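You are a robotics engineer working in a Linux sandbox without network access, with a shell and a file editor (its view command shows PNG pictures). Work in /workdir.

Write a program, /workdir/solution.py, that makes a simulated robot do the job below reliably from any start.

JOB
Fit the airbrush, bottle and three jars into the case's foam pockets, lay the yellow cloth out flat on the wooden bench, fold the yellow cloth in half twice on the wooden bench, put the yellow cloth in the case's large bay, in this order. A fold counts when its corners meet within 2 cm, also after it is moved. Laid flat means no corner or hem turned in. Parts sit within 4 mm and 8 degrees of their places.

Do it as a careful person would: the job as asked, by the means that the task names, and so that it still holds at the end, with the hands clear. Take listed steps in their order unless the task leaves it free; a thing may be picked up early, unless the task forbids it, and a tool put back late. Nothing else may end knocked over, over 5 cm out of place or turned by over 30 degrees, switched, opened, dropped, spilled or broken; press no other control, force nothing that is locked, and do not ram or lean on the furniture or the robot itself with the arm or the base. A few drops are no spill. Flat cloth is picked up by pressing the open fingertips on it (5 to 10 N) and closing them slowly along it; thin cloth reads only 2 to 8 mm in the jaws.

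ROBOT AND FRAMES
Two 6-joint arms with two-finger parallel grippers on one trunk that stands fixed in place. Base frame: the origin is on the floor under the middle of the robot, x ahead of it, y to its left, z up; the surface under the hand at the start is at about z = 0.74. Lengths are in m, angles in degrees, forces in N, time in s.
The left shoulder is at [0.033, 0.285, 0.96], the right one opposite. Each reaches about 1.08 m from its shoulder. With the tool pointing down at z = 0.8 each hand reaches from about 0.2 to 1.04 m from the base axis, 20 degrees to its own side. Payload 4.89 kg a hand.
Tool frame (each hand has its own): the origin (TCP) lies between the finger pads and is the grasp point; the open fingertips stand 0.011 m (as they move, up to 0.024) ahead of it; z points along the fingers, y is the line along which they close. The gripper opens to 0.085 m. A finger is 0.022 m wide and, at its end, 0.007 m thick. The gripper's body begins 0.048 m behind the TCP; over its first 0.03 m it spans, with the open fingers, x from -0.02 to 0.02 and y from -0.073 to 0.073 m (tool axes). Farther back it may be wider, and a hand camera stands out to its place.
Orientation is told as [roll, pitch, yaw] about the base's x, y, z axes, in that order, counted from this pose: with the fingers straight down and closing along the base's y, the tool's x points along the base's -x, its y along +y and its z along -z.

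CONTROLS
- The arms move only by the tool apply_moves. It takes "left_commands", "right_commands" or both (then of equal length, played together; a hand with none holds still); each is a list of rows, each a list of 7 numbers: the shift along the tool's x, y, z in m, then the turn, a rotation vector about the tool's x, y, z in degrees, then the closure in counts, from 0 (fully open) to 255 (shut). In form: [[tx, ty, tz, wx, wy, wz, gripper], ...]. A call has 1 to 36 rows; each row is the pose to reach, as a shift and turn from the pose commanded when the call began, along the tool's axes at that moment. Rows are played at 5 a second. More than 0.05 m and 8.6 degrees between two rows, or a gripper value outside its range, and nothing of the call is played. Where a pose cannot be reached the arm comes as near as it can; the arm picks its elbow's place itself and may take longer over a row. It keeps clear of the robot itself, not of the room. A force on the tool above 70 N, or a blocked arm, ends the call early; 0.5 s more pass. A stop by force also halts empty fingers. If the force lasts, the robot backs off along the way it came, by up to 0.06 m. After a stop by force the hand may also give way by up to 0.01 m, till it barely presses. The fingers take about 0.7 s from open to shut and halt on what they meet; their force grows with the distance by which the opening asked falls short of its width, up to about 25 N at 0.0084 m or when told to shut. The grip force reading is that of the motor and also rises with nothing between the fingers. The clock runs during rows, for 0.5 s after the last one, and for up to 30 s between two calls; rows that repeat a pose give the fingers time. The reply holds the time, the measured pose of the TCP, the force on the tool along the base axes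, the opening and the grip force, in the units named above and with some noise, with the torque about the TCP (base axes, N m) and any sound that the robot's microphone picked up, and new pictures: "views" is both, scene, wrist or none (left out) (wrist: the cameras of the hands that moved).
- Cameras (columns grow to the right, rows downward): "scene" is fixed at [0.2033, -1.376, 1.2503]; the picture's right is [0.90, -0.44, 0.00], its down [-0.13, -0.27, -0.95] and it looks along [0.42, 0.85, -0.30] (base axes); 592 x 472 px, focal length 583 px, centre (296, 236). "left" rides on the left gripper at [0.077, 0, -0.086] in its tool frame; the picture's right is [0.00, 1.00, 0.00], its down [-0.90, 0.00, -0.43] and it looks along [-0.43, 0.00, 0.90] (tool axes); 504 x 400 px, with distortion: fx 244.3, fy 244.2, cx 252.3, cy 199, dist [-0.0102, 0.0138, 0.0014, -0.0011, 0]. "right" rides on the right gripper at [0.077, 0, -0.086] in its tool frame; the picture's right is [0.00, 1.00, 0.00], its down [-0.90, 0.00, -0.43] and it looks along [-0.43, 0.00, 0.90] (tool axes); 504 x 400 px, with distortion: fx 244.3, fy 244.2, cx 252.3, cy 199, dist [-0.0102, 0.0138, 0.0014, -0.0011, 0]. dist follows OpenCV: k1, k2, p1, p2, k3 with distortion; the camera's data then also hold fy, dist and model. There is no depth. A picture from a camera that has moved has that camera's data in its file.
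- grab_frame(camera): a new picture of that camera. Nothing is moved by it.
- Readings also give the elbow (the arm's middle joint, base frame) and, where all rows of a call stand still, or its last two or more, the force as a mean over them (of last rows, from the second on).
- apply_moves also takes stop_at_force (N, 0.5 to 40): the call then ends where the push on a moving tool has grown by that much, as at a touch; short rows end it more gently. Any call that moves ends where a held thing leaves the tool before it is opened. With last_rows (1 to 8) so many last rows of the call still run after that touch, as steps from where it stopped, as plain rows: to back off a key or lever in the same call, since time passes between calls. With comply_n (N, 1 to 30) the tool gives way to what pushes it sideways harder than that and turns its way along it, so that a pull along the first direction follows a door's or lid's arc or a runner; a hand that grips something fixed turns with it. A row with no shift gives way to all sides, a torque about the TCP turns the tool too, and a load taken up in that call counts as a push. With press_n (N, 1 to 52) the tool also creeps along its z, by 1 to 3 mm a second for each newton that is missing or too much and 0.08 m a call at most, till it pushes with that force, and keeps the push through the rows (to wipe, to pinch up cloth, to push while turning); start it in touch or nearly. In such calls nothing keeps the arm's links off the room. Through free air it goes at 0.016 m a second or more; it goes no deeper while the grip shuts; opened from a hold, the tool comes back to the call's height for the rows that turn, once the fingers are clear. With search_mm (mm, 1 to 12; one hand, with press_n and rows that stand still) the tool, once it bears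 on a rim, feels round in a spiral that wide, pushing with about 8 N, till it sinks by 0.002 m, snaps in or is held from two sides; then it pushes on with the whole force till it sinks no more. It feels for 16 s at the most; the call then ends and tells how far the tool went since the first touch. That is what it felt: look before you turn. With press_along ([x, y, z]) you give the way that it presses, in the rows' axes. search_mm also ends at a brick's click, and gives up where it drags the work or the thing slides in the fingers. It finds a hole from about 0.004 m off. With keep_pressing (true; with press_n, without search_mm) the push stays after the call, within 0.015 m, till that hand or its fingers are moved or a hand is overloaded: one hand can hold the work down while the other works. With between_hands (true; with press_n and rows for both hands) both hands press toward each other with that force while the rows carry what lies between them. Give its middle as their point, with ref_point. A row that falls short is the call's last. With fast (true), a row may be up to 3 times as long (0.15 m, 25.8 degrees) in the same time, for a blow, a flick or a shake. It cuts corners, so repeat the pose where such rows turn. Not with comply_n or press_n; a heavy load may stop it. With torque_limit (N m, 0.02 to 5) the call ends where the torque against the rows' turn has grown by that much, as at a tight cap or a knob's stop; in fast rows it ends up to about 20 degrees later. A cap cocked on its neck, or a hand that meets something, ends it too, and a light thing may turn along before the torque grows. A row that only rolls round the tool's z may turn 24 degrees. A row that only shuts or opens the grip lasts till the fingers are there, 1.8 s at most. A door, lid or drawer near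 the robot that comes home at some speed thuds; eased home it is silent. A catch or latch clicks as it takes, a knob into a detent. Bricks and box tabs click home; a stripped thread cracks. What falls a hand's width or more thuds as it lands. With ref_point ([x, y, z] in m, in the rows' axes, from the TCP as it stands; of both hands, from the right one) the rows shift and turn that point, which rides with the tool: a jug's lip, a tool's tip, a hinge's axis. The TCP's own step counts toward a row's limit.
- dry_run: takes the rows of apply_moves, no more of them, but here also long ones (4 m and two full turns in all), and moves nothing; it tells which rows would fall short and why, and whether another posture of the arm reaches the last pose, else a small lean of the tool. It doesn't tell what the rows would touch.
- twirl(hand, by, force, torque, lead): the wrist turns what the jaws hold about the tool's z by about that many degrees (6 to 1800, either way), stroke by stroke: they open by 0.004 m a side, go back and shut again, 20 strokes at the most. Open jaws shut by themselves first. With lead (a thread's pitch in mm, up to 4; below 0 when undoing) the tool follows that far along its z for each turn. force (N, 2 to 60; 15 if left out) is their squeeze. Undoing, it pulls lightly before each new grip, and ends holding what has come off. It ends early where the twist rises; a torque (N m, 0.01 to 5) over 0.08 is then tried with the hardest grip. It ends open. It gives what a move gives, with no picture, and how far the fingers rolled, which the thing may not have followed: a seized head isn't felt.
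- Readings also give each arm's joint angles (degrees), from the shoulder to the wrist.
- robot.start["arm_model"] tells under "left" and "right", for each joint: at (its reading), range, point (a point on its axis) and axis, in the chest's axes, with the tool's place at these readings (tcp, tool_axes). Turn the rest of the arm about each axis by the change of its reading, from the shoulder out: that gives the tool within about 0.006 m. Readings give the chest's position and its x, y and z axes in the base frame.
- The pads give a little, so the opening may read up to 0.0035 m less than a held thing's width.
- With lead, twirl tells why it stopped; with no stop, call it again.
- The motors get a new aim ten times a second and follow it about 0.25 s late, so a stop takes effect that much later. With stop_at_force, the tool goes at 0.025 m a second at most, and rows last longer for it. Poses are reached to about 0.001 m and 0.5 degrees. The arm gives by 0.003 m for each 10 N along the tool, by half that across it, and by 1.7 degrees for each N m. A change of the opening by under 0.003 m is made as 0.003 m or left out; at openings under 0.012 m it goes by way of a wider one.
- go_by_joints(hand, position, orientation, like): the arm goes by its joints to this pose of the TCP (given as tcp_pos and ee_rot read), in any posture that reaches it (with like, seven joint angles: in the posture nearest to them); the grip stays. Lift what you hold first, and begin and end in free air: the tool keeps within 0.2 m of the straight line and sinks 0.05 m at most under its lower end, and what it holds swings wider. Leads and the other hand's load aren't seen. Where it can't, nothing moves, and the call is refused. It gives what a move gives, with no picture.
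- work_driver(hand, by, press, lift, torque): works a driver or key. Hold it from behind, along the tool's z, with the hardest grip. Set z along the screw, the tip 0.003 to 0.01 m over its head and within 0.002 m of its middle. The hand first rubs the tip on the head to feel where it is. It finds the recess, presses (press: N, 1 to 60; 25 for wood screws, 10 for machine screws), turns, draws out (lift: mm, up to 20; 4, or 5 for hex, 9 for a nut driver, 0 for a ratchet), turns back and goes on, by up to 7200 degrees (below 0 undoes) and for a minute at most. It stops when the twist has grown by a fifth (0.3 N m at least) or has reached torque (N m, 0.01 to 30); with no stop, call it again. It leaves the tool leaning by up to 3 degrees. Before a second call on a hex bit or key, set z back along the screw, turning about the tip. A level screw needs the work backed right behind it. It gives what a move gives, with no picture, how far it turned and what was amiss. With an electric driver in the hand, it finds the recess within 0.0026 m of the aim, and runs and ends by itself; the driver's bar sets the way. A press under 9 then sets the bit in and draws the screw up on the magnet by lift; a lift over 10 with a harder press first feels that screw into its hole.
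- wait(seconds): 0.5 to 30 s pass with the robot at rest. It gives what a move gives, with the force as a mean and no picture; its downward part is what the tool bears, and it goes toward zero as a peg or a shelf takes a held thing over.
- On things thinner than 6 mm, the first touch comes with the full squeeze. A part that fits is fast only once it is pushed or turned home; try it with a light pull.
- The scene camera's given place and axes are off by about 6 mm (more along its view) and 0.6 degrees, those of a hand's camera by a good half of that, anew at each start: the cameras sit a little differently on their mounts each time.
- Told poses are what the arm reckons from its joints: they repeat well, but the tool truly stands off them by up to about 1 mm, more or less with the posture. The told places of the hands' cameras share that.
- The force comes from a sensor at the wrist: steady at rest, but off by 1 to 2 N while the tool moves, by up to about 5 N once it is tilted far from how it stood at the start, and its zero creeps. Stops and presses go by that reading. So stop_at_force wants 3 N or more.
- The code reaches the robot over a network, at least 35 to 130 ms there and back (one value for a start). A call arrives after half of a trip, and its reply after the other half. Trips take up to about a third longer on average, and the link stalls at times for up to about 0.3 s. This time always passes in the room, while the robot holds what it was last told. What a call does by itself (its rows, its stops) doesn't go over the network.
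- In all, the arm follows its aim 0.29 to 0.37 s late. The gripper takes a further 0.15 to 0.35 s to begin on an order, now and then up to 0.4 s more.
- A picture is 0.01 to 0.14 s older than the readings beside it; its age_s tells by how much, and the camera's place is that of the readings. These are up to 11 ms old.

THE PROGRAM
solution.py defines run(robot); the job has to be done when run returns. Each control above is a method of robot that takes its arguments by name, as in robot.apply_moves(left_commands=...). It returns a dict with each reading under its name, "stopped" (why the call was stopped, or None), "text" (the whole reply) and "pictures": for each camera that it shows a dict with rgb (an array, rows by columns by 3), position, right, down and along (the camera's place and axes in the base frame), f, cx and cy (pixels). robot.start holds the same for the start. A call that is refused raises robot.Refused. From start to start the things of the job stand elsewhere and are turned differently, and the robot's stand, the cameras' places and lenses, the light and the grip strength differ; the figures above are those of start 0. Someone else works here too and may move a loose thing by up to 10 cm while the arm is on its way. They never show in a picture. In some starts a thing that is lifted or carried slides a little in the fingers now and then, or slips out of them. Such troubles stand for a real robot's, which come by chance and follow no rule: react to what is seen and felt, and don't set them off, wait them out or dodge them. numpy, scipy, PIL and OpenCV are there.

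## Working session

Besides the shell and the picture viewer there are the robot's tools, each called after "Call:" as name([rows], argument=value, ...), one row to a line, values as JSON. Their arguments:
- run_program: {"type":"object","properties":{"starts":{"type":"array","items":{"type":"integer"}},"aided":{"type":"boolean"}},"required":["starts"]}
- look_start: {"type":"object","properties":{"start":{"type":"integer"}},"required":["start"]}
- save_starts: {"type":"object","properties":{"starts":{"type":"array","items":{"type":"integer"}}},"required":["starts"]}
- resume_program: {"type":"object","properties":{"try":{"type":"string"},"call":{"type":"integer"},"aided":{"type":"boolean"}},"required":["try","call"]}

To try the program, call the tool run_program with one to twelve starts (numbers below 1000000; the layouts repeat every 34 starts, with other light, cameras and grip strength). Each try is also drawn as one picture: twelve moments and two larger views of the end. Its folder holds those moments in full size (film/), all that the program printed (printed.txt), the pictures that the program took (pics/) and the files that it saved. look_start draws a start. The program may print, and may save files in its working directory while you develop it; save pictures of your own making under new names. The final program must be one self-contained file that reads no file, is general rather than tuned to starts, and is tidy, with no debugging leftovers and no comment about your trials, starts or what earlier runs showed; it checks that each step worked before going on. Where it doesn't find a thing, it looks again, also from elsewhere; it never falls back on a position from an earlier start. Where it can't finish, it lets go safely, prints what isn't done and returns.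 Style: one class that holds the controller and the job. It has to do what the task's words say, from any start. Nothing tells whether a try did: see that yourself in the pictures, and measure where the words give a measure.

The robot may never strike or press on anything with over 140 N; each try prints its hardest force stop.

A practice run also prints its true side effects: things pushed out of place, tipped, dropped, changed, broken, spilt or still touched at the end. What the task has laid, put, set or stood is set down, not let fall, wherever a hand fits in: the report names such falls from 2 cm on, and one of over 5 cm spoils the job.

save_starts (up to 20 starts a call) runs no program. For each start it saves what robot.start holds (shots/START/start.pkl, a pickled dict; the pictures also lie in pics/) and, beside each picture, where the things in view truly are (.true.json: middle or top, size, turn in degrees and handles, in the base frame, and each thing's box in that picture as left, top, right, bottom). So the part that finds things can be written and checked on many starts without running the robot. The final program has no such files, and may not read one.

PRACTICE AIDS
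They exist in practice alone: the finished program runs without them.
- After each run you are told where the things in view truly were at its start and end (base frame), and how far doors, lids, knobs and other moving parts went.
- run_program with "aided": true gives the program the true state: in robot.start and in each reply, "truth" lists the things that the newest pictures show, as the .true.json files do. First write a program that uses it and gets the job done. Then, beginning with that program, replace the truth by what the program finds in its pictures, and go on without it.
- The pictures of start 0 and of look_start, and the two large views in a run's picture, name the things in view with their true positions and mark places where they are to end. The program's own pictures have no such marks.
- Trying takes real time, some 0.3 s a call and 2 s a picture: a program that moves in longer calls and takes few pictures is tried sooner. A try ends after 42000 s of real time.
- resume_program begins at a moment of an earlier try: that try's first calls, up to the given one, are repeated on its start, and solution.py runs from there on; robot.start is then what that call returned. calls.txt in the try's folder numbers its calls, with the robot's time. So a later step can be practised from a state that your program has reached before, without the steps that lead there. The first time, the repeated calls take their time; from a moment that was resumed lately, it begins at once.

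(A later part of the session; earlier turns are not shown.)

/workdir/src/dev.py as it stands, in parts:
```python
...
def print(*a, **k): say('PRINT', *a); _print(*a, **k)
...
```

Call:
run_program(starts=[16,18,19,20,21,22,23,15,46,40,47,42], aided=true)

```text
start 16: the program ran to its end; ended at 1209 s after 627 calls; force stops 0; side effects: polish cloth is still touched; picture: runs/014_start16/film.png
truly, at the start (base frame, m): airbrush case middle [0.602, -0.236, 0.755], turned 177.0 degrees; airbrush middle [0.569, 0.385, 0.755], turned -89.0 degrees; mixing jar middle [0.632, 0.474, 0.771], turned 79.0 degrees; mixing jar middle [0.528, 0.534, 0.756], turned -3.0 degrees; mixing jar middle [0.801, 0.385, 0.756], turned -92.0 degrees; cleaner bottle middle [0.749, 0.331, 0.79], turned -88.0 degrees; yellow cloth middle [0.71, 0.031, 0.764], its own corners [[0.684, 0.049, 0.741], [0.747, -0.045, 0.75], [0.77, 0.105, 0.779], [0.711, 0.147, 0.741]], 21% lying open; wooden bench top [0.845, 0.045, 0.74], turned -90.0 degrees; case's large bay top [0.598, -0.302, 0.744], turned 177.0 degrees; airbrush board middle [0.634, 0.387, 0.744], turned -89.0 degrees
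truly, at the end (base frame, m): airbrush case middle [0.6, -0.236, 0.755], turned 177.0 degrees; airbrush middle [0.61, -0.106, 0.759], turned 177.0 degrees; mixing jar middle [0.579, -0.169, 0.775], turned -118.0 degrees; mixing jar middle [0.69, -0.175, 0.775], turned -116.0 degrees; mixing jar middle [0.634, -0.172, 0.775], turned -66.0 degrees; cleaner bottle middle [0.519, -0.164, 0.794], turned 93.0 degrees; yellow cloth middle [0.698, 0.118, 0.743], its own corners [[0.533, 0.2, 0.743], [0.86, 0.193, 0.752], [0.867, 0.187, 0.741], [0.533, 0.197, 0.741]], 51% lying open; wooden bench top [0.845, 0.045, 0.74], turned -90.0 degrees; case's large bay top [0.596, -0.302, 0.744], turned 177.0 degrees; airbrush board middle [0.631, 0.426, 0.744], turned -87.0 degrees; teal club t-shirt middle [0.947, 0.432, 0.784], its own corners (two of the hem, then the upper outer ends) [[0.853, 0.424, 0.743], [0.958, 0.451, 0.742], [0.866, 0.304, 0.752], [0.878, 0.492, 0.741]], the middle of its top edge [1.057, 0.401, 0.744], 12% lying open
trying again: the jar was lost on the way
packed 602 1745
trying again: the hanging cloth isn't to be seen
trying again: the hanging cloth isn't to be seen
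ERR SystemError('real time is up')

start 18: the program ran to its end; ended at 1400 s after 758 calls; force stops 0; side effects: polish cloth is still touched; picture: runs/014_start18/film.png
truly, at the start (base frame, m): airbrush case middle [0.619, -0.172, 0.755], turned -172.0 degrees; airbrush middle [0.528, 0.446, 0.755], turned -66.0 degrees; mixing jar middle [0.611, 0.467, 0.771], turned -44.0 degrees; mixing jar middle [0.69, 0.508, 0.771], turned -143.0 degrees; mixing jar middle [0.592, 0.564, 0.771], turned 2.0 degrees; cleaner bottle middle [0.699, 0.422, 0.79], turned 12.0 degrees; yellow cloth middle [0.684, 0.16, 0.763], its own corners [[0.663, 0.143, 0.741], [0.71, 0.026, 0.76], [0.729, 0.264, 0.764], [0.687, 0.293, 0.741]], 24% lying open; wooden bench top [0.795, 0.145, 0.74], turned -90.0 degrees; case's large bay top [0.627, -0.237, 0.744], turned -172.0 degrees; airbrush board middle [0.588, 0.474, 0.744], turned -66.0 degrees
truly, at the end (base frame, m): airbrush case middle [0.619, -0.173, 0.755], turned -172.0 degrees; airbrush middle [0.606, -0.044, 0.759], turned -172.0 degrees; mixing jar middle [0.585, -0.11, 0.775], turned 137.0 degrees; mixing jar middle [0.602, -0.065, 0.78], turned 129.0 degrees; mixing jar middle [0.642, -0.104, 0.775], turned 160.0 degrees; cleaner bottle middle [0.526, -0.117, 0.794], turned 178.0 degrees; yellow cloth middle [0.664, 0.189, 0.743], its own corners [[0.784, 0.022, 0.741], [0.785, 0.357, 0.741], [0.555, 0.358, 0.741], [0.555, 0.021, 0.741]], 71% lying open; wooden bench top [0.795, 0.145, 0.74], turned -90.0 degrees; case's large bay top [0.627, -0.238, 0.744], turned -172.0 degrees; teal club t-shirt middle [0.897, 0.532, 0.784], its own corners (two of the hem, then the upper outer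 ends) [[0.803, 0.524, 0.743], [0.908, 0.551, 0.742], [0.816, 0.404, 0.752], [0.828, 0.592, 0.741]], the middle of its top edge [1.007, 0.501, 0.744], 12% lying open; airbrush board middle [0.573, 0.508, 0.744], turned -66.0 degrees
trying again: the jar was lost on the way
trying again: the jar has moved
pack failed not every part is in its pocket
packed 765 2433
ERR SystemError('real time is up')

start 19: the program ran to its end; ended at 1163 s after 609 calls; force stops 0; side effects: polish cloth is still touched; picture: runs/014_start19/film.png
truly, at the start (base frame, m): airbrush case middle [0.609, -0.337, 0.755], turned 173.0 degrees; airbrush middle [0.436, 0.263, 0.754], turned -7.0 degrees; mixing jar middle [0.609, 0.481, 0.756], turned -6.0 degrees; mixing jar middle [0.656, 0.483, 0.756], turned 4.0 degrees; mixing jar middle [0.675, 0.362, 0.771], turned 103.0 degrees; cleaner bottle middle [0.649, 0.157, 0.76], turned -179.0 degrees; yellow cloth middle [0.618, 0.044, 0.766], its own corners [[0.594, 0.038, 0.741], [0.662, -0.062, 0.741], [0.682, 0.119, 0.762], [0.608, 0.166, 0.741]], 23% lying open; wooden bench top [0.745, -0.005, 0.74], turned -90.0 degrees; case's large bay top [0.601, -0.403, 0.744], turned 173.0 degrees; airbrush board middle [0.557, 0.333, 0.744], turned -89.0 degrees; teal club t-shirt middle [0.847, 0.382, 0.784], its own corners (two of the hem, then the upper outer ends) [[0.753, 0.374, 0.743], [0.858, 0.402, 0.742], [0.766, 0.254, 0.752], [0.778, 0.442, 0.741]], the middle of its top edge [0.957, 0.351, 0.744], 12% lying open
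truly, at the end (base frame, m): airbrush case middle [0.611, -0.336, 0.755], turned 173.0 degrees; airbrush middle [0.633, -0.208, 0.759], turned 173.0 degrees; mixing jar middle [0.596, -0.268, 0.775], turned -116.0 degrees; mixing jar middle [0.65, -0.276, 0.775], turned -26.0 degrees; mixing jar middle [0.707, -0.282, 0.775], turned 64.0 degrees; cleaner bottle middle [0.535, -0.259, 0.794], turned -35.0 degrees; yellow cloth middle [0.693, 0.041, 0.752], its own corners [[0.566, 0.193, 0.758], [0.578, -0.116, 0.77], [0.86, -0.116, 0.741], [0.838, 0.213, 0.746]], 84% lying open; wooden bench top [0.745, -0.005, 0.74], turned -90.0 degrees; case's large bay top [0.603, -0.402, 0.744], turned 173.0 degrees; airbrush board middle [0.557, 0.333, 0.744], turned -89.0 degrees; teal club t-shirt middle [0.847, 0.382, 0.784], its own corners (two of the hem, then the upper outer ends) [[0.753, 0.374, 0.743], [0.858, 0.402, 0.742], [0.766, 0.254, 0.752], [0.778, 0.442, 0.741]], the middle of its top edge [0.957, 0.351, 0.744], 12% lying open
packed 627 1754
ERR SystemError('real time is up')

start 20: the program ran to its end; ended at 1236 s after 640 calls; force stops 0; side effects: air cleaner on the floor; polish cloth is still touched; picture: runs/014_start20/film.png
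truly, at the start (base frame, m): airbrush case middle [0.621, -0.295, 0.755], turned -167.0 degrees; airbrush middle [0.544, 0.386, 0.754], turned -10.0 degrees; mixing jar middle [0.66, 0.261, 0.771], turned -173.0 degrees; mixing jar middle [0.752, 0.314, 0.771], turned -132.0 degrees; mixing jar middle [0.809, 0.468, 0.756], turned 172.0 degrees; cleaner bottle middle [0.729, 0.237, 0.79], turned 142.0 degrees; yellow cloth middle [0.716, 0.014, 0.767], its own corners [[0.708, 0.014, 0.741], [0.773, -0.093, 0.746], [0.705, 0.083, 0.794], [0.685, 0.145, 0.741]], 20% lying open; wooden bench top [0.845, -0.005, 0.74], turned -90.0 degrees; case's large bay top [0.636, -0.359, 0.744], turned -167.0 degrees; airbrush board middle [0.666, 0.339, 0.744], turned -94.0 degrees; teal club t-shirt middle [0.947, 0.382, 0.784], its own corners (two of the hem, then the upper outer ends) [[0.853, 0.374, 0.743], [0.958, 0.401, 0.742], [0.866, 0.254, 0.752], [0.878, 0.442, 0.741]], the middle of its top edge [1.057, 0.351, 0.744], 12% lying open
truly, at the end (base frame, m): airbrush case middle [0.841, -0.148, 0.755], turned -31.0 degrees; airbrush middle [0.771, -0.255, 0.759], turned -31.0 degrees; mixing jar middle [0.515, -0.393, 0.756], turned 60.0 degrees; mixing jar middle [0.575, -0.295, 0.756], turned 58.0 degrees; mixing jar middle [0.585, -0.255, 0.756], turned 47.0 degrees; yellow cloth middle [0.563, 0.118, 0.75], its own corners [[0.667, 0.108, 0.742], [0.506, -0.093, 0.763], [0.728, 0.126, 0.741], [0.532, 0.34, 0.744]], 51% lying open; wooden bench top [0.845, -0.005, 0.74], turned -90.0 degrees; case's large bay top [0.875, -0.091, 0.744], turned -31.0 degrees; airbrush board middle [0.671, 0.374, 0.744], turned -96.0 degrees; teal club t-shirt middle [0.947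, 0.382, 0.784], its own corners (two of the hem, then the upper outer ends) [[0.853, 0.374, 0.743], [0.958, 0.401, 0.742], [0.867, 0.253, 0.754], [0.878, 0.442, 0.741]], the middle of its top edge [1.057, 0.351, 0.744], 12% lying open
trying again: the jar has moved
packed 527 1481
ERR SystemError('real time is up')

start 21: the program ran to its end; ended at 908 s after 508 calls; force stops 0; side effects: none; picture: runs/014_start21/film.png
truly, at the start (base frame, m): airbrush case middle [0.48, -0.062, 0.755], turned 10.0 degrees; airbrush middle [0.378, 0.511, 0.755], turned -95.0 degrees; mixing jar middle [0.442, 0.447, 0.771], turned 93.0 degrees; mixing jar middle [0.473, 0.576, 0.771], turned -50.0 degrees; mixing jar middle [0.278, 0.552, 0.756], turned -94.0 degrees; cleaner bottle middle [0.538, 0.484, 0.79], turned -85.0 degrees; yellow cloth middle [0.478, 0.236, 0.766], its own corners [[0.47, 0.229, 0.741], [0.544, 0.125, 0.749], [0.548, 0.322, 0.745], [0.457, 0.362, 0.741]], 23% lying open; wooden bench top [0.645, 0.145, 0.74], turned -90.0 degrees; case's large bay top [0.468, 0.003, 0.744], turned 10.0 degrees; airbrush board middle [0.444, 0.505, 0.744], turned -95.0 degrees; teal club t-shirt middle [0.747, 0.533, 0.784], its own corners (two of the hem, then the upper outer ends) [[0.653, 0.525, 0.743], [0.757, 0.552, 0.742], [0.666, 0.404, 0.752], [0.678, 0.592, 0.741]], the middle of its top edge [0.857, 0.501, 0.744], 12% lying open
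truly, at the end (base frame, m): airbrush case middle [0.489, -0.096, 0.755], turned 10.0 degrees; airbrush middle [0.508, -0.222, 0.759], turned 10.0 degrees; mixing jar middle [0.469, -0.165, 0.775], turned 71.0 degrees; mixing jar middle [0.524, -0.156, 0.775], turned -84.0 degrees; mixing jar middle [0.414, -0.175, 0.775], turned -91.0 degrees; cleaner bottle middle [0.584, -0.147, 0.794], turned -109.0 degrees; yellow cloth middle [0.482, -0.029, 0.753], its own corners [[0.387, -0.021, 0.749], [0.409, -0.041, 0.757], [0.398, 0.007, 0.745], [0.393, 0.009, 0.751]], 22% lying open; wooden bench top [0.645, 0.145, 0.74], turned -90.0 degrees; case's large bay top [0.477, -0.031, 0.744], turned 10.0 degrees; hut roof middle [0.568, -0.595, 0.772], turned -90.0 degrees; teal club t-shirt middle [0.745, 0.533, 0.783], its own corners (two of the hem, then the upper outer ends) [[0.653, 0.525, 0.743], [0.758, 0.552, 0.742], [0.644, 0.409, 0.745], [0.678, 0.592, 0.741]], the middle of its top edge [0.857, 0.5, 0.744], 12% lying open; end wall middle [0.64, -0.595, 0.776], turned -90.0 degrees; door wall middle [0.692, -0.595, 0.776], turned -90.0 degrees; hut parts board middle [0.67, -0.595, 0.75], turned -90.0 degrees
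trying again: the jaws missed the jar
packed 449 1268
stowed 901 5618 52.8

start 22: the program ran to its end; ended at 1226 s after 616 calls; force stops 0; side effects: polish cloth is still touched; picture: runs/014_start22/film.png
truly, at the start (base frame, m): airbrush case middle [0.531, -0.233, 0.755], turned 171.0 degrees; airbrush middle [0.412, 0.528, 0.754], turned -117.0 degrees; mixing jar middle [0.514, 0.579, 0.756], turned -175.0 degrees; mixing jar middle [0.582, 0.449, 0.771], turned -174.0 degrees; mixing jar middle [0.338, 0.339, 0.756], turned 100.0 degrees; cleaner bottle middle [0.664, 0.3, 0.76], turned -137.0 degrees; yellow cloth middle [0.593, 0.112, 0.769], its own corners [[0.56, 0.115, 0.741], [0.64, 0.022, 0.743], [0.621, 0.187, 0.78], [0.557, 0.238, 0.741]], 19% lying open; wooden bench top [0.695, 0.095, 0.74], turned -90.0 degrees; case's large bay top [0.521, -0.298, 0.744], turned 171.0 degrees; airbrush board middle [0.492, 0.433, 0.744], turned -82.0 degrees; teal club t-shirt middle [0.797, 0.482, 0.784], its own corners (two of the hem, then the upper outer ends) [[0.703, 0.474, 0.743], [0.808, 0.502, 0.742], [0.716, 0.354, 0.752], [0.728, 0.542, 0.741]], the middle of its top edge [0.907, 0.451, 0.744], 12% lying open
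truly, at the end (base frame, m): airbrush case middle [0.531, -0.237, 0.755], turned 171.0 degrees; airbrush middle [0.557, -0.111, 0.759], turned 171.0 degrees; mixing jar middle [0.628, -0.187, 0.775], turned 144.0 degrees; mixing jar middle [0.519, -0.169, 0.775], turned -19.0 degrees; mixing jar middle [0.573, -0.178, 0.775], turned 31.0 degrees; cleaner bottle middle [0.46, -0.157, 0.794], turned 41.0 degrees; yellow cloth middle [0.651, 0.116, 0.744], its own corners [[0.53, -0.039, 0.741], [0.546, 0.265, 0.741], [0.791, 0.271, 0.741], [0.736, -0.058, 0.741]], 67% lying open; wooden bench top [0.695, 0.095, 0.74], turned -90.0 degrees; case's large bay top [0.521, -0.302, 0.744], turned 171.0 degrees; teal club t-shirt middle [0.797, 0.482, 0.784], its own corners (two of the hem, then the upper outer ends) [[0.703, 0.474, 0.743], [0.808, 0.502, 0.742], [0.716, 0.354, 0.752], [0.728, 0.542, 0.741]], the middle of its top edge [0.907, 0.451, 0.744], 12% lying open; airbrush board middle [0.492, 0.433, 0.744], turned -82.0 degrees
packed 645 1744
trying again: the hanging cloth isn't to be seen
trying again: the hanging cloth isn't to be seen
trying again: the hanging cloth isn't to be seen
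ERR SystemError('real time is up')

start 23: the program ran to its end; ended at 1054 s after 563 calls; force stops 0; side effects: polish cloth is still touched; picture: runs/014_start23/film.png
truly, at the start (base frame, m): airbrush case middle [0.581, -0.298, 0.755], turned 178.0 degrees; airbrush middle [0.372, 0.359, 0.754], turned -19.0 degrees; mixing jar middle [0.602, 0.39, 0.771], turned -107.0 degrees; mixing jar middle [0.335, 0.262, 0.756], turned -88.0 degrees; mixing jar middle [0.488, 0.233, 0.771], turned 112.0 degrees; cleaner bottle middle [0.69, 0.296, 0.759], turned 95.0 degrees; yellow cloth middle [0.529, 0.096, 0.766], its own corners [[0.511, 0.065, 0.745], [0.567, -0.028, 0.773], [0.525, 0.175, 0.794], [0.509, 0.206, 0.741]], 22% lying open; wooden bench top [0.695, -0.005, 0.74], turned -90.0 degrees; case's large bay top [0.579, -0.364, 0.744], turned 178.0 degrees; teal club t-shirt middle [0.797, 0.382, 0.784], its own corners (two of the hem, then the upper outer ends) [[0.703, 0.374, 0.743], [0.808, 0.402, 0.742], [0.716, 0.254, 0.752], [0.728, 0.442, 0.741]], the middle of its top edge [0.907, 0.351, 0.744], 12% lying open; airbrush board middle [0.5, 0.316, 0.744], turned -85.0 degrees
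truly, at the end (base frame, m): airbrush case middle [0.581, -0.299, 0.755], turned 178.0 degrees; airbrush middle [0.589, -0.17, 0.759], turned 178.0 degrees; mixing jar middle [0.615, -0.233, 0.775], turned 55.0 degrees; mixing jar middle [0.559, -0.233, 0.775], turned -58.0 degrees; mixing jar middle [0.671, -0.236, 0.775], turned 66.0 degrees; cleaner bottle middle [0.5, -0.23, 0.794], turned 122.0 degrees; yellow cloth middle [0.564, 0.05, 1.11], its own corners [[0.512, -0.008, 1.244], [0.544, 0.052, 0.974], [0.576, 0.1, 0.909], [0.54, 0.019, 1.085]], 11% lying open; wooden bench top [0.695, -0.005, 0.74], turned -90.0 degrees; case's large bay top [0.579, -0.365, 0.744], turned 178.0 degrees; airbrush board middle [0.493, 0.353, 0.744], turned -82.0 degrees
packed 542 1537
ERR SystemError('real time is up')

start 15: the program ran to its end; ended at 1239 s after 645 calls; force stops 0; side effects: polish cloth is still touched; picture: runs/014_start15/film.png
truly, at the start (base frame, m): airbrush case middle [0.509, -0.21, 0.755], turned -87.0 degrees; airbrush middle [0.376, 0.407, 0.754], turned -33.0 degrees; mixing jar middle [0.659, 0.483, 0.756], turned 92.0 degrees; mixing jar middle [0.5, 0.583, 0.756], turned 2.0 degrees; mixing jar middle [0.449, 0.517, 0.771], turned -25.0 degrees; cleaner bottle middle [0.596, 0.287, 0.759], turned -180.0 degrees; yellow cloth middle [0.486, 0.148, 0.77], its own corners [[0.464, 0.147, 0.741], [0.546, 0.064, 0.75], [0.505, 0.217, 0.792], [0.466, 0.274, 0.741]], 19% lying open; wooden bench top [0.695, 0.095, 0.74], turned -90.0 degrees; case's large bay top [0.575, -0.207, 0.744], turned -87.0 degrees; airbrush board middle [0.498, 0.445, 0.744], turned -89.0 degrees; teal club t-shirt middle [0.797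, 0.482, 0.784], its own corners (two of the hem, then the upper outer ends) [[0.703, 0.474, 0.743], [0.808, 0.502, 0.742], [0.716, 0.354, 0.752], [0.728, 0.542, 0.741]], the middle of its top edge [0.907, 0.451, 0.744], 12% lying open
truly, at the end (base frame, m): airbrush case middle [0.509, -0.204, 0.755], turned -86.0 degrees; airbrush middle [0.379, -0.208, 0.759], turned -86.0 degrees; mixing jar middle [0.436, -0.122, 0.775], turned -52.0 degrees; mixing jar middle [0.44, -0.177, 0.775], turned 15.0 degrees; mixing jar middle [0.444, -0.233, 0.775], turned -141.0 degrees; cleaner bottle middle [0.446, -0.293, 0.794], turned -120.0 degrees; yellow cloth middle [0.672, 0.157, 0.749], its own corners [[0.724, 0.004, 0.809], [0.581, 0.103, 0.741], [0.641, 0.275, 0.741], [0.715, 0.259, 0.743]], 38% lying open; wooden bench top [0.695, 0.095, 0.74], turned -90.0 degrees; case's large bay top [0.575, -0.199, 0.744], turned -86.0 degrees; teal club t-shirt middle [0.797, 0.482, 0.784], its own corners (two of the hem, then the upper outer ends) [[0.703, 0.474, 0.743], [0.808, 0.502, 0.742], [0.716, 0.354, 0.752], [0.728, 0.542, 0.741]], the middle of its top edge [0.907, 0.451, 0.744], 12% lying open; airbrush board middle [0.498, 0.445, 0.744], turned -89.0 degrees
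packed 597 1648
ERR SystemError('real time is up')

start 46: the program ran to its end; ended at 1313 s after 644 calls; force stops 0; side effects: polish cloth is still touched; picture: runs/014_start46/film.png
truly, at the start (base frame, m): airbrush case middle [0.681, -0.431, 0.755], turned -158.0 degrees; airbrush middle [0.538, 0.312, 0.755], turned -79.0 degrees; mixing jar middle [0.636, 0.482, 0.756], turned -173.0 degrees; mixing jar middle [0.573, 0.471, 0.756], turned -171.0 degrees; mixing jar middle [0.735, 0.217, 0.763], turned 26.0 degrees; cleaner bottle middle [0.702, 0.351, 0.79], turned -102.0 degrees; yellow cloth middle [0.691, 0.009, 0.765], its own corners [[0.661, -0.017, 0.744], [0.746, -0.104, 0.741], [0.694, 0.101, 0.775], [0.652, 0.119, 0.741]], 21% lying open; wooden bench top [0.845, -0.005, 0.74], turned -90.0 degrees; case's large bay top [0.705, -0.492, 0.744], turned -158.0 degrees; airbrush board middle [0.603, 0.325, 0.744], turned -79.0 degrees
truly, at the end (base frame, m): airbrush case middle [0.681, -0.437, 0.755], turned -161.0 degrees; airbrush middle [0.643, -0.314, 0.759], turned -161.0 degrees; mixing jar middle [0.636, -0.382, 0.775], turned 37.0 degrees; mixing jar middle [0.689, -0.364, 0.775], turned -8.0 degrees; mixing jar middle [0.743, -0.346, 0.775], turned -165.0 degrees; cleaner bottle middle [0.579, -0.399, 0.794], turned 69.0 degrees; yellow cloth middle [0.743, 0.011, 0.754], its own corners [[0.811, 0.218, 0.771], [0.585, 0.016, 0.741], [0.812, -0.205, 0.761], [0.635, 0.007, 0.752]], 39% lying open; wooden bench top [0.845, -0.005, 0.74], turned -90.0 degrees; case's large bay top [0.703, -0.499, 0.744], turned -161.0 degrees; teal club t-shirt middle [0.947, 0.382, 0.784], its own corners (two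 of the hem, then the upper outer ends) [[0.853, 0.374, 0.743], [0.958, 0.401, 0.742], [0.866, 0.254, 0.752], [0.878, 0.442, 0.741]], the middle of its top edge [1.057, 0.351, 0.744], 12% lying open; airbrush board middle [0.603, 0.325, 0.744], turned -79.0 degrees
packed 649 1769
ERR SystemError('real time is up')

start 40: the program ran to its end; ended at 628 s after 349 calls; force stops 0; side effects: polish cloth on the floor; picture: runs/014_start40/film.png
truly, at the start (base frame, m): airbrush case middle [0.675, -0.267, 0.755], turned 177.0 degrees; airbrush middle [0.533, 0.445, 0.755], turned -92.0 degrees; mixing jar middle [0.62, 0.537, 0.771], turned 6.0 degrees; mixing jar middle [0.624, 0.294, 0.757], turned 167.0 degrees; mixing jar middle [0.722, 0.291, 0.756], turned -171.0 degrees; cleaner bottle middle [0.615, 0.419, 0.79], turned -169.0 degrees; yellow cloth middle [0.636, 0.163, 0.766], its own corners [[0.624, 0.143, 0.745], [0.706, 0.057, 0.746], [0.611, 0.211, 0.787], [0.609, 0.29, 0.741]], 21% lying open; wooden bench top [0.845, 0.095, 0.74], turned -90.0 degrees; case's large bay top [0.671, -0.333, 0.744], turned 177.0 degrees; airbrush board middle [0.599, 0.443, 0.744], turned -92.0 degrees; teal club t-shirt middle [0.947, 0.482, 0.784], its own corners (two of the hem, then the upper outer ends) [[0.853, 0.474, 0.743], [0.958, 0.501, 0.742], [0.866, 0.354, 0.752], [0.878, 0.542, 0.741]], the middle of its top edge [1.057, 0.451, 0.744], 12% lying open
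truly, at the end (base frame, m): airbrush case middle [0.672, -0.268, 0.755], turned 176.0 degrees; airbrush middle [0.687, -0.14, 0.759], turned 176.0 degrees; mixing jar middle [0.653, -0.2, 0.775], turned 152.0 degrees; mixing jar middle [0.763, -0.209, 0.775], turned 156.0 degrees; mixing jar middle [0.708, -0.206, 0.775], turned -135.0 degrees; cleaner bottle middle [0.593, -0.193, 0.794], turned -9.0 degrees; wooden bench top [0.845, 0.095, 0.74], turned -90.0 degrees; case's large bay top [0.667, -0.334, 0.744], turned 176.0 degrees; airbrush board middle [0.599, 0.443, 0.744], turned -92.0 degrees; teal club t-shirt middle [0.947, 0.482, 0.784], its own corners (two of the hem, then the upper outer ends) [[0.853, 0.474, 0.743], [0.958, 0.501, 0.742], [0.866, 0.354, 0.752], [0.878, 0.542, 0.741]], the middle of its top edge [1.057, 0.451, 0.744], 12% lying open
packed 410 1285
trying again: the cloth isn't where it was
ERR Trouble("the cloth isn't folded in the bay")

start 47: the program ran to its end; ended at 1333 s after 685 calls; force stops 0; side effects: none; picture: runs/014_start47/film.png
truly, at the start (base frame, m): airbrush case middle [0.608, -0.224, 0.755], turned -106.0 degrees; airbrush middle [0.529, 0.485, 0.755], turned -90.0 degrees; mixing jar middle [0.52, 0.635, 0.756], turned -6.0 degrees; mixing jar middle [0.649, 0.344, 0.756], turned -179.0 degrees; mixing jar middle [0.711, 0.535, 0.771], turned -114.0 degrees; cleaner bottle middle [0.784, 0.434, 0.759], turned 92.0 degrees; yellow cloth middle [0.619, 0.151, 0.768], its own corners [[0.603, 0.14, 0.741], [0.655, 0.038, 0.754], [0.646, 0.214, 0.775], [0.6, 0.266, 0.741]], 21% lying open; wooden bench top [0.795, 0.145, 0.74], turned -90.0 degrees; case's large bay top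 [0.672, -0.243, 0.744], turned -106.0 degrees; airbrush board middle [0.595, 0.485, 0.744], turned -90.0 degrees
truly, at the end (base frame, m): airbrush case middle [0.609, -0.224, 0.755], turned -106.0 degrees; airbrush middle [0.487, -0.184, 0.759], turned -106.0 degrees; mixing jar middle [0.556, -0.174, 0.775], turned 144.0 degrees; mixing jar middle [0.571, -0.121, 0.775], turned 101.0 degrees; mixing jar middle [0.54, -0.228, 0.775], turned 103.0 degrees; cleaner bottle middle [0.521, -0.285, 0.794], turned -103.0 degrees; yellow cloth middle [0.643, 0.118, 0.743], its own corners [[0.811, 0.203, 0.742], [0.807, 0.198, 0.741], [0.471, 0.183, 0.741], [0.491, 0.176, 0.743]], 52% lying open; wooden bench top [0.795, 0.145, 0.74], turned -90.0 degrees; case's large bay top [0.673, -0.243, 0.744], turned -106.0 degrees; airbrush board middle [0.595, 0.485, 0.744], turned -90.0 degrees
trying again: the jar was lost on the way
packed 655 1787
ERR SystemError('real time is up')

start 42: the program ran to its end; ended at 1136 s after 640 calls; force stops 0; side effects: polish cloth is still touched; picture: runs/014_start42/film.png
truly, at the start (base frame, m): airbrush case middle [0.465, -0.162, 0.755], turned 11.0 degrees; airbrush middle [0.329, 0.317, 0.753], turned -41.0 degrees; mixing jar middle [0.533, 0.529, 0.756], turned 179.0 degrees; mixing jar middle [0.442, 0.455, 0.771], turned -5.0 degrees; mixing jar middle [0.541, 0.237, 0.756], turned -176.0 degrees; cleaner bottle middle [0.56, 0.375, 0.79], turned 152.0 degrees; yellow cloth middle [0.478, 0.113, 0.765], its own corners [[0.434, 0.112, 0.741], [0.518, 0.043, 0.753], [0.49, 0.21, 0.772], [0.464, 0.224, 0.741]], 17% lying open; wooden bench top [0.645, 0.045, 0.74], turned -90.0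 degrees; case's large bay top [0.453, -0.097, 0.744], turned 11.0 degrees; teal club t-shirt middle [0.747, 0.432, 0.784], its own corners (two of the hem, then the upper outer ends) [[0.653, 0.424, 0.743], [0.758, 0.452, 0.742], [0.666, 0.304, 0.752], [0.678, 0.492, 0.741]], the middle of its top edge [0.857, 0.401, 0.744], 12% lying open; airbrush board middle [0.452, 0.379, 0.744], turned -87.0 degrees
truly, at the end (base frame, m): airbrush case middle [0.473, -0.192, 0.755], turned 9.0 degrees; airbrush middle [0.491, -0.319, 0.759], turned 9.0 degrees; mixing jar middle [0.508, -0.254, 0.775], turned 132.0 degrees; mixing jar middle [0.453, -0.262, 0.775], turned -26.0 degrees; mixing jar middle [0.397, -0.271, 0.775], turned -32.0 degrees; cleaner bottle middle [0.568, -0.246, 0.794], turned 147.0 degrees; yellow cloth middle [0.671, 0.079, 1.133], its own corners [[0.682, 0.019, 0.935], [0.676, 0.108, 1.115], [0.662, 0.153, 1.253], [0.646, 0.115, 1.021]], 12% lying open; wooden bench top [0.645, 0.045, 0.74], turned -90.0 degrees; case's large bay top [0.463, -0.127, 0.744], turned 9.0 degrees; teal club t-shirt middle [0.747, 0.432, 0.784], its own corners (two of the hem, then the upper outer ends) [[0.653, 0.424, 0.743], [0.758, 0.452, 0.742], [0.663, 0.308, 0.751], [0.678, 0.492, 0.741]], the middle of its top edge [0.857, 0.401, 0.744], 12% lying open
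trying again: the jar couldn't be put where it was to go
packed 607 1717
trying again: the cloth's corners weren't found
ERR SystemError('real time is up')
```

```bash
cd /workdir; cat > tools/story.sh <<'E'
#!/bin/bash
# story.sh run start... : compact cloth story
r=$1; shift
for s in "$@"; do echo "=== $s"; python3 - runs/${r}_start$s/dev.txt <<'P'
import re,sys,os
t=open(sys.argv[1]).read(); t=t[t.index('PRINT packed'):] if 'PRINT packed' in t else t; out=''; clock=''
nums=lambda s:','.join(str(round(float(x))) for x in re.findall(r'-?\d+\.?\d*',s))
for l in t.split('\n'):
    m=re.match(r'\s+\[\d+ (\d+)/',l)
    if m:
        clock=m[1]
        if re.search('stopped|heard|out of reach',l): out+=' !'+l.split('lee')[0].split()[-1]+':'+l.split('lee')[1][:50]
        continue
    w=l.split()
    if not w: continue
    if w[0]=='SHAPE': out+=f'\n{clock} #{w[1]} a{w[3][1:] if w[3][0]=="0" else w[3]} '+nums(re.search(r'size \[(.*?)\]',l)[1])
    elif l.startswith('TRUE seen'): out+=' T'+nums(re.search(r'sides \[(.*?)\]',l)[1])
    elif w[0]=='NEAT': out+=f' N{w[1]}{w[4][0]}{w[6][0]}'+('f' if len(w)>7 else '')
    elif w[0]=='PINCH': out+=f' P.{w[1][:4]}{"" if w[2]=="True" else "!"}'+'/'.join(re.findall(r'w=([\d.]+)',l))
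    elif w[0]=='TIP': out+=f' tip{w[3][2:]}'
    elif w[0]=='TOOKTIP': out+='+' if w[1]=='True' else '-'
    elif w[0]=='STRETCH': out+=f' S{w[1][2:]}'
    elif w[0]=='DRAG': out+=' D'+re.search(r'out (\S+)',l)[1]+'/'+re.search(r'swing (\S+)',l)[1]
    elif w[0]=='SMOOTH': out+=' sm'+w[2][0]
    elif w[0]=='TUG': out+=f' TUG{w[1][0]}({w[3]},{w[5]},{w[9]})'
    elif w[0] in('FOLDVAR','STOWVAR'): out+=' '+w[0][0]+'V'+'_'.join(w[1:])
    elif w[0]=='PRINT': out+=' <'+' '.join(w[1:]).replace('trying again: ','')[:40]+'>'
print(out)
P
done
E
tools/story.sh 014 16 18 19 20 21 22 23 15 46 40 47 42
```

```text
=== 16
 <packed 602 1745>
645 #78 a.19 183,117 T112,153,86,102 N0FF !touch_down: 0.047 stopped in row 6 (right hand): the force on P.bite12.4 <the hanging cloth isn't to be seen> !put_down: 0.060 stopped in row 28 (right hand): the force o
701 #84 a.13 133,118 T96,129,87,65 N0FF P.bite8.8 <the hanging cloth isn't to be seen>
759 #90 a.20 138,168 T74,159,136,54 N0FF P.bite5.9 tip278+ tip398+ S361 D['left',/-20
867 #100 a.54 234,291 T281,296,332,326 P.spre2.3 S291 D0/73 smF !rise: 0.030 stopped in row 4 (right hand): the held thi
924 #104 a.88 310,319 T288,297,316,320 N0FF TUGF(93,0,0) P.spre2.3/2.3 S285 D-180/87 smT
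980 #108 a.81 267,332 T322,261,288,297 N0FF P.spre7.6/2.9 S297 D0/2 smF
1029 #112 a.94 323,325 T318,289,300,332 N0FF TUGF(97,0,0) P.spre3.2/2.9 D-180/83 smT
1083 #116 a.87 329,290 T299,324,265,328 N0FF TUGF(-7,-180,0) P.spre2.3/6.8 S299 D0/7 smF
1135 #120 a.88 333,287 T294,320,290,333 N0FF TUGT(175,0,100)
1154 #121 a1.01 332,333 T329,328,327,328 N0TT P.fold2.3/2.3 D-90/6
1197 #125 a.52 168,335 T328,14,334,4 N1TT FV0 <ERR SystemError('real time is up')>
=== 18
 <packed 765 2433>
829 #169 a.25 242,118 T128,239,56,152 N0FF P.bite5.9 tip289+ tip407+ S374 D['left',/-30
943 #179 a.49 331,189 T324,234,316,256 P.spre2.4 S238 D0/84 smT !rise: -1.000  right hand out of reach, approached as fa !rise: -1.000  right hand out of reach, approached as fa
1002 #183 a.85 329,285 T321,249,245,290 N0FF TUGF(89,0,0) P.spre2.4/2.4 S307 D-180/91 smF
1058 #187 a.91 331,300 T327,289,308,316 N0FF P.spre2.8/2.1 S292 D-180/95 smT
1118 #191 a.91 307,332 T335,335,262,333 N0FF TUGF(-82,-180,0) P.spre2.4/2.4 D10/92 smF
1179 #196 a.90 297,332 T332,310,317,288 N0FF TUGF(-161,10,0) P.spre2.4/2.4 S302 D-180/-19 smT
1232 #200 a.82 269,334 T333,267,335,271 N0FF TUGT(2,-180,100)
1252 #201 a.83 270,334 T333,269,334,272 N0FF P.spre2.4/2.4 D-20/-22 smF
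1306 #205 a.78 336,253 T331,238,337,237 N0FF P.spre2.4/2.4 D-180/20 smT
1357 #209 a.83 268,336 T336,267,336,268 N0FF TUGT(-0,-180,100)
1378 #210 a.83 270,336 T335,269,336,268 N0FF <ERR SystemError('real time is up')>
=== 19
 <packed 627 1754>
640 #71 a.23 211,122 T121,185,88,129 N0FF P.bite7.4 tip227+ tip400+ S370 D['left',/20
748 #81 a.50 212,281 T274,332,311,280 P.spre2.7 S281 D-180/33 smF
801 #85 a.64 274,265 T148,265,316,291 N0FF P.bite3.1 tip379+ tip412+ S379 D['left',/-30
910 #95 a.47 318,186 T335,269,324,249 P.spre3.5 S234 D0/-24 smT
964 #99 a.41 332,166 T288,212,298,252 N0FF P.bite6.2 tip371+ tip403+ S370 D['left',/20
1069 #109 a.49 187,304 T332,259,311,267 P.spre2.3 S246 D-180/36 smF
1122 #113 a.73 304,264 T289,305,206,287 N0FF P.spre2.7/2.7 S269 D-180/-89 <ERR SystemError('real time is up')>
=== 20
 <packed 527 1481>
571 #70 a.19 210,107 T125,195,84,133 N0FF P.bite1.7 tip424+ tip412+ S377 D['left',/0
686 #80 a.48 186,311 T293,220,336,246 P.spre2.0 S300 D0/38 smT !rise: -1.000  right hand out of reach, approached as fa
740 #84 a.80 329,261 T324,309,330,236 N0FF P.spre2.4/2.4 D-180/7 smF
788 #88 a.84 275,335 T337,269,331,269 N0FF TUGT(4,-180,100)
812 #90 a1.03 336,334 T336,335,332,334 N0TT P.fold2.4/2.4 D-90/-4
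851 #94 a.52 337,168 T5,338,8,333 N1TT FV0 P.fold4.1/2.7
884 #97 a.50 170,323 T5,322,5,317 N1TT FV1 P.fold5.1/2.4
922 #100 a.47 171,307 T6,316,4,309 N1TT FV2 P.fold9.9/2.7
957 #103 a.48 170,310 T6,316,4,308 N1TT FV0 P.fold9.5/2.7
988 #106 a.47 170,306 T6,316,6,307 N1TT FV1 P.fold10.5/4.8 D-180/2
1030 #110 a.28 175,176 T2,41,26,19 N2TFf SV0.022_5 !shift: 0.059 stopped in row 5 (right hand): the held thi P.stow!0.0
1061 #114 a.28 176,176 T2,42,26,19 N2TFf SV0.03_5 P.stow2.0 D-168/20
1106 #120 a.33 196,203 T146,200,84,25 N2FF P.bite9.5 !bite: 0.072  heard: thud, thud, thud !find_tip: 0.007  heard: thud tip427+ tip416+ S384 D['left',/0
1214 #130 a.57 221,296 T261,312,330,274 <ERR SystemError('real time is up')>
=== 21
 <packed 449 1268>
521 #72 a.22 128,208 T128,199,100,134 N0FF P.bite2.4 tip388+ tip416+ S376 D['left',/-10
621 #82 a.56 292,237 T237,336,318,205 P.spre2.4 S289 D160/-60 smF
674 #86 a.88 326,294 T337,312,296,313 N0FF TUGT(-21,160,100)
697 #88 a1.03 332,337 T336,337,330,335 N0TT P.fold2.4/2.4 D-90/-69
741 #92 a.47 336,151 T335,38,337,39 N1TFf FV1 P.fold2.4/3.2
779 #95 a.45 330,149 T332,51,314,39 N1TF FV2 P.fold11.2/2.4
813 #98 a.43 316,150 T317,48,314,37 N1TF FV0 P.fold7.6/5.2 D0/-3
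856 #102 a.26 158,180 T18,73,19,50 N2TF SV0.03_5 !hurry: -1.000  right hand out of reach, approached as fa P.stow4.0 D11/17
900 #108 a.22 178,137 T31,51,8,31 N2TF <stowed 901 5618 52.8>
=== 22
 <packed 645 1744>
657 #71 a.18 102,194 T123,170,91,123 N0FF P.bite6.5 <the hanging cloth isn't to be seen> !put_down: 0.060 stopped in row 31 (left hand): the force on
719 #77 a.11 108,115 T102,112,33,32 N0FF P.bite7.2 <the hanging cloth isn't to be seen> !put_down: 0.060 stopped in row 29 (left hand): the force on
777 #83 a.15 99,175 T119,158,56,31 N0FF P.bite10.6 <the hanging cloth isn't to be seen>
834 #89 a.16 131,144 T89,66,32,95 N0FF P.bite5.7 tip257+ tip305+ tip291+ tip425+ S387 D['left',/0
1029 #107 a.55 274,253 T332,289,248,308 P.spre2.3 S317 D-180/-49 smT
1086 #111 a.85 279,330 T271,335,296,324 N0FF TUGF(4,-180,0) P.spre2.3/2.3 D0/-4 smF !rise: 0.052 stopped in row 4 (left hand): the held thin
1144 #116 a.91 292,337 T330,318,282,335 N0FF TUGF(97,0,0) P.spre2.7/2.3 D170/73 smT
1197 #120 a.79 331,262 T293,279,329,263 N0FF <ERR SystemError('real time is up')>
=== 23
 <packed 542 1537>
586 #69 a.26 112,270 T111,251,34,176 N0FF P.bite2.0 tip401+ tip412+ S372 D['left',/-30
697 #79 a.54 237,280 T266,320,325,271 P.spre2.4 S294 D0/80 smF
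752 #83 a.80 330,267 T326,270,324,285 N0FF P.spre2.4/2.4 S288 D-180/11 smT
806 #87 a.82 334,267 T332,268,329,264 N0FF P.spre7.7/7.7 D-180/12 smF
853 #91 a.75 256,328 T321,220,335,295 N0FF P.spre11.7/2.9 S301 D-180/5 smT
909 #96 a.64 224,327 T334,162,332,256 N0FF P.bite6.8 tip425+ tip343+ tip363+ <ERR SystemError('real time is up')>
=== 15
 <packed 597 1648>
611 #67 a.18 108,201 T117,164,86,127 N0FF P.bite4.8 tip373+ tip409+ S375 D['left',/0
715 #77 a.53 332,196 T281,318,334,307 P.spre2.4 S290 D-180/-53 smT
770 #81 a.82 326,280 T300,323,335,180 N0FF TUGT(86,-180,60)
791 #82 a.88 296,332 T329,336,335,182 N0FF P.spre2.4/2.4 D-180/94 smF
843 #86 a.90 335,297 T337,303,327,309 N0FF TUGT(-1,-180,100)
862 #87 a1.03 337,334 T335,335,336,337 N0TT P.fold2.4/2.4 D-90/0
906 #91 a.53 169,339 T3,335,6,336 N1TT FV2_probe P.fold3.6/3.6
939 #94 a.50 168,327 T15,333,4,318 N1TT FV1 P.fold12.8/2.0
978 #97 a.50 167,327 T33,332,4,303 N1TFf FV2 P.fold12.0/4.0 D-180/2
1015 #101 a.28 175,177 T74,22,37,26 N2TF SV0.022_5 P.stow2.4 D92/-86
1058 #107 a.19 158,137 T67,74,32,102 N2FF P.bite9.2 tip316+ tip312+ tip385+ S345 D['left',/-10
1198 #121 a.45 316,168 T212,298,166,256 P.spre4.4 S237 D0/23 smT <ERR SystemError('real time is up')>
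=== 46
 <packed 649 1769>
663 #67 a.21 106,221 T122,214,57,136 N0FF P.bite3.1 tip356+ tip396+ S359 D['left',/0
779 #77 a.45 305,186 T316,248,288,314 P.spre2.4 S298 D-180/-48 smF
832 #81 a.84 277,331 T320,257,336,298 N0FF TUGT(3,-180,100)
855 #83 a1.03 336,333 T332,335,336,334 N0TT P.fold2.4/2.4 D90/87
898 #87 a.52 336,169 T336,5,337,10 N1TT FV0_probe P.fold3.1/2.4
935 #90 a.49 168,319 T315,8,335,19 N1TT FV2 P.fold3.1/4.3
974 #93 a.48 316,166 T292,4,320,30 N1TFf FV0 P.fold3.1/2.9
1011 #96 a.49 322,166 T308,5,330,27 N1TFf FV1 P.fold2.9/7.7
1046 #99 a.49 323,166 T305,5,331,29 N1TFf FV2 P.fold2.9/3.6
1083 #102 a.48 316,167 T307,6,331,28 N1TFf FV0 P.fold2.9/12.5
1123 #105 a.47 305,170 T306,5,328,28 N1TFf FV1 P.fold4.3/3.6 D-180/-12
1165 #109 a.28 180,172 T20,3,30,46 N2TFf SV0.03_5 P.stow11.5 D-160/18
1212 #115 a.41 239,223 T24,74,208,253 N2FF P.bite2.9 tip366+ tip409+ S372 D['left',/0 <ERR SystemError('real time is up')>
=== 40
 <packed 410 1285>
423 #51 a.22 112,223 T119,207,64,148 N0FF P.bite5.5 tip253+ tip356+ tip416 !take_tip: 0.034 stopped in row 2 (right hand): the held thi+ S375 D['left',/0
562 #65 a.49 322,184 T264,318,147,302 P.spre2.5 S268 D-180/-40 smT <the cloth isn't where it was> <ERR Trouble("the cloth isn't folded in t>
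=== 47
 <packed 655 1787>
668 #76 a.20 177,129 T115,178,77,126 N0FF P.bite3.2 tip364+ tip401+ S365 D['left',/0
771 #86 a.55 289,230 T278,320,312,238 P.spre2.6 S302 D-180/-53 smF
821 #90 a.67 271,282 T273,317,247,133 N0FF P.spre2.9/4.5 S267 D0/65 smT !rise: -1.000  right hand out of reach, approached as fa !rise: -1.000  right hand out of reach, approached as fa
878 #94 a.65 302,246 T260,317,297,68 N0FF P.bite4.5 tip340+ tip405 !take_tip: 0.007  left hand out of reach, approached as far + S370 D['left',/0
981 #104 a.49 308,194 T274,329,231,310 P.spre2.6 S297 D-180/-43 smF
1034 #108 a.87 330,290 T276,333,284,327 N0FF TUGT(-2,-180,100)
1054 #109 a1.02 335,333 T336,331,310,318 N0FF TUGT(-177,-180,100)
1072 #110 a1.02 335,333 T336,332,313,317 N0FF P.spre2.6/2.6 D-180/89 smT
1133 #115 a.93 333,306 T334,333,312,256 N0FF TUGF(81,-180,0) P.spre2.6/2.6 D-180/99 smF
1189 #119 a.90 299,333 T333,330,235,310 N0FF TUGT(-75,-180,60)
1212 #121 a.97 316,338 T334,332,270,327 N0FF TUGF(-169,-180,0) P.spre2.6/2.6 D0/74 smT !rise: -1.000  right hand out of reach, approached as fa !rise: -1.000  right hand out of reach, approached as fa
1265 #125 a.92 332,305 T332,335,311,259 N0FF TUGT(-98,0,100)
1285 #126 a1.02 337,331 T334,334,313,317 N0TFf P.fold2.6/2.6 D-90/9
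1328 #130 a.52 339,167 T6,336,21,321 N1TT FV2_probe <ERR SystemError('real time is up')>
=== 42
 <packed 607 1717>
678 #83 a.16 194,91 T109,170,43,116 N0FF P.bite12.1 tip281+ tip313 !take_tip: -1.000  left hand out of reach, approached as far !go: 0.024  left hand out of reach, approached as far  !go: 0.025  left hand out of reach, approached as far - tip314 !take_tip: -1.000  left hand out of reach, approached as far !go: 0.024  left hand out of reach, approached as far  !go: 0.025  left hand out of reach, approached as far - tip314 !take_tip: -1.000  left hand out of reach, approached as far !go: 0.023  left hand out of reach, approached as far  !go: 0.026  left hand out of reach, approached as far - tip313 !take_tip: -1.000  left hand out of reach, approached as far !go: 0.023  left hand out of reach, approached as far  !go: 0.025  left hand out of reach, approached as far - tip314 !take_tip: -1.000  left hand out of reach, approached as far !go: 0.023  left hand out of reach, approached as far  !go: 0.025  left hand out of reach, approached as far - tip313+ <the cloth's corners weren't found> !put_down: 0.060 stopped in row 31 (left hand): the force on
918 #113 a.20 187,120 T87,45,98,89 N0FF P.bite7.7 tip241+ tip383 !take_tip: 0.004  left hand out of reach, approached as far + S365 D['left',/-10
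1023 #123 a.40 282,175 T323,258,268,299 P.spre3.5 S249 D170/-56 smT
1078 #127 a.68 288,266 T326,179,299,243 N0FF P.bite3.3 tip353+ <ERR SystemError('real time is up')>
```

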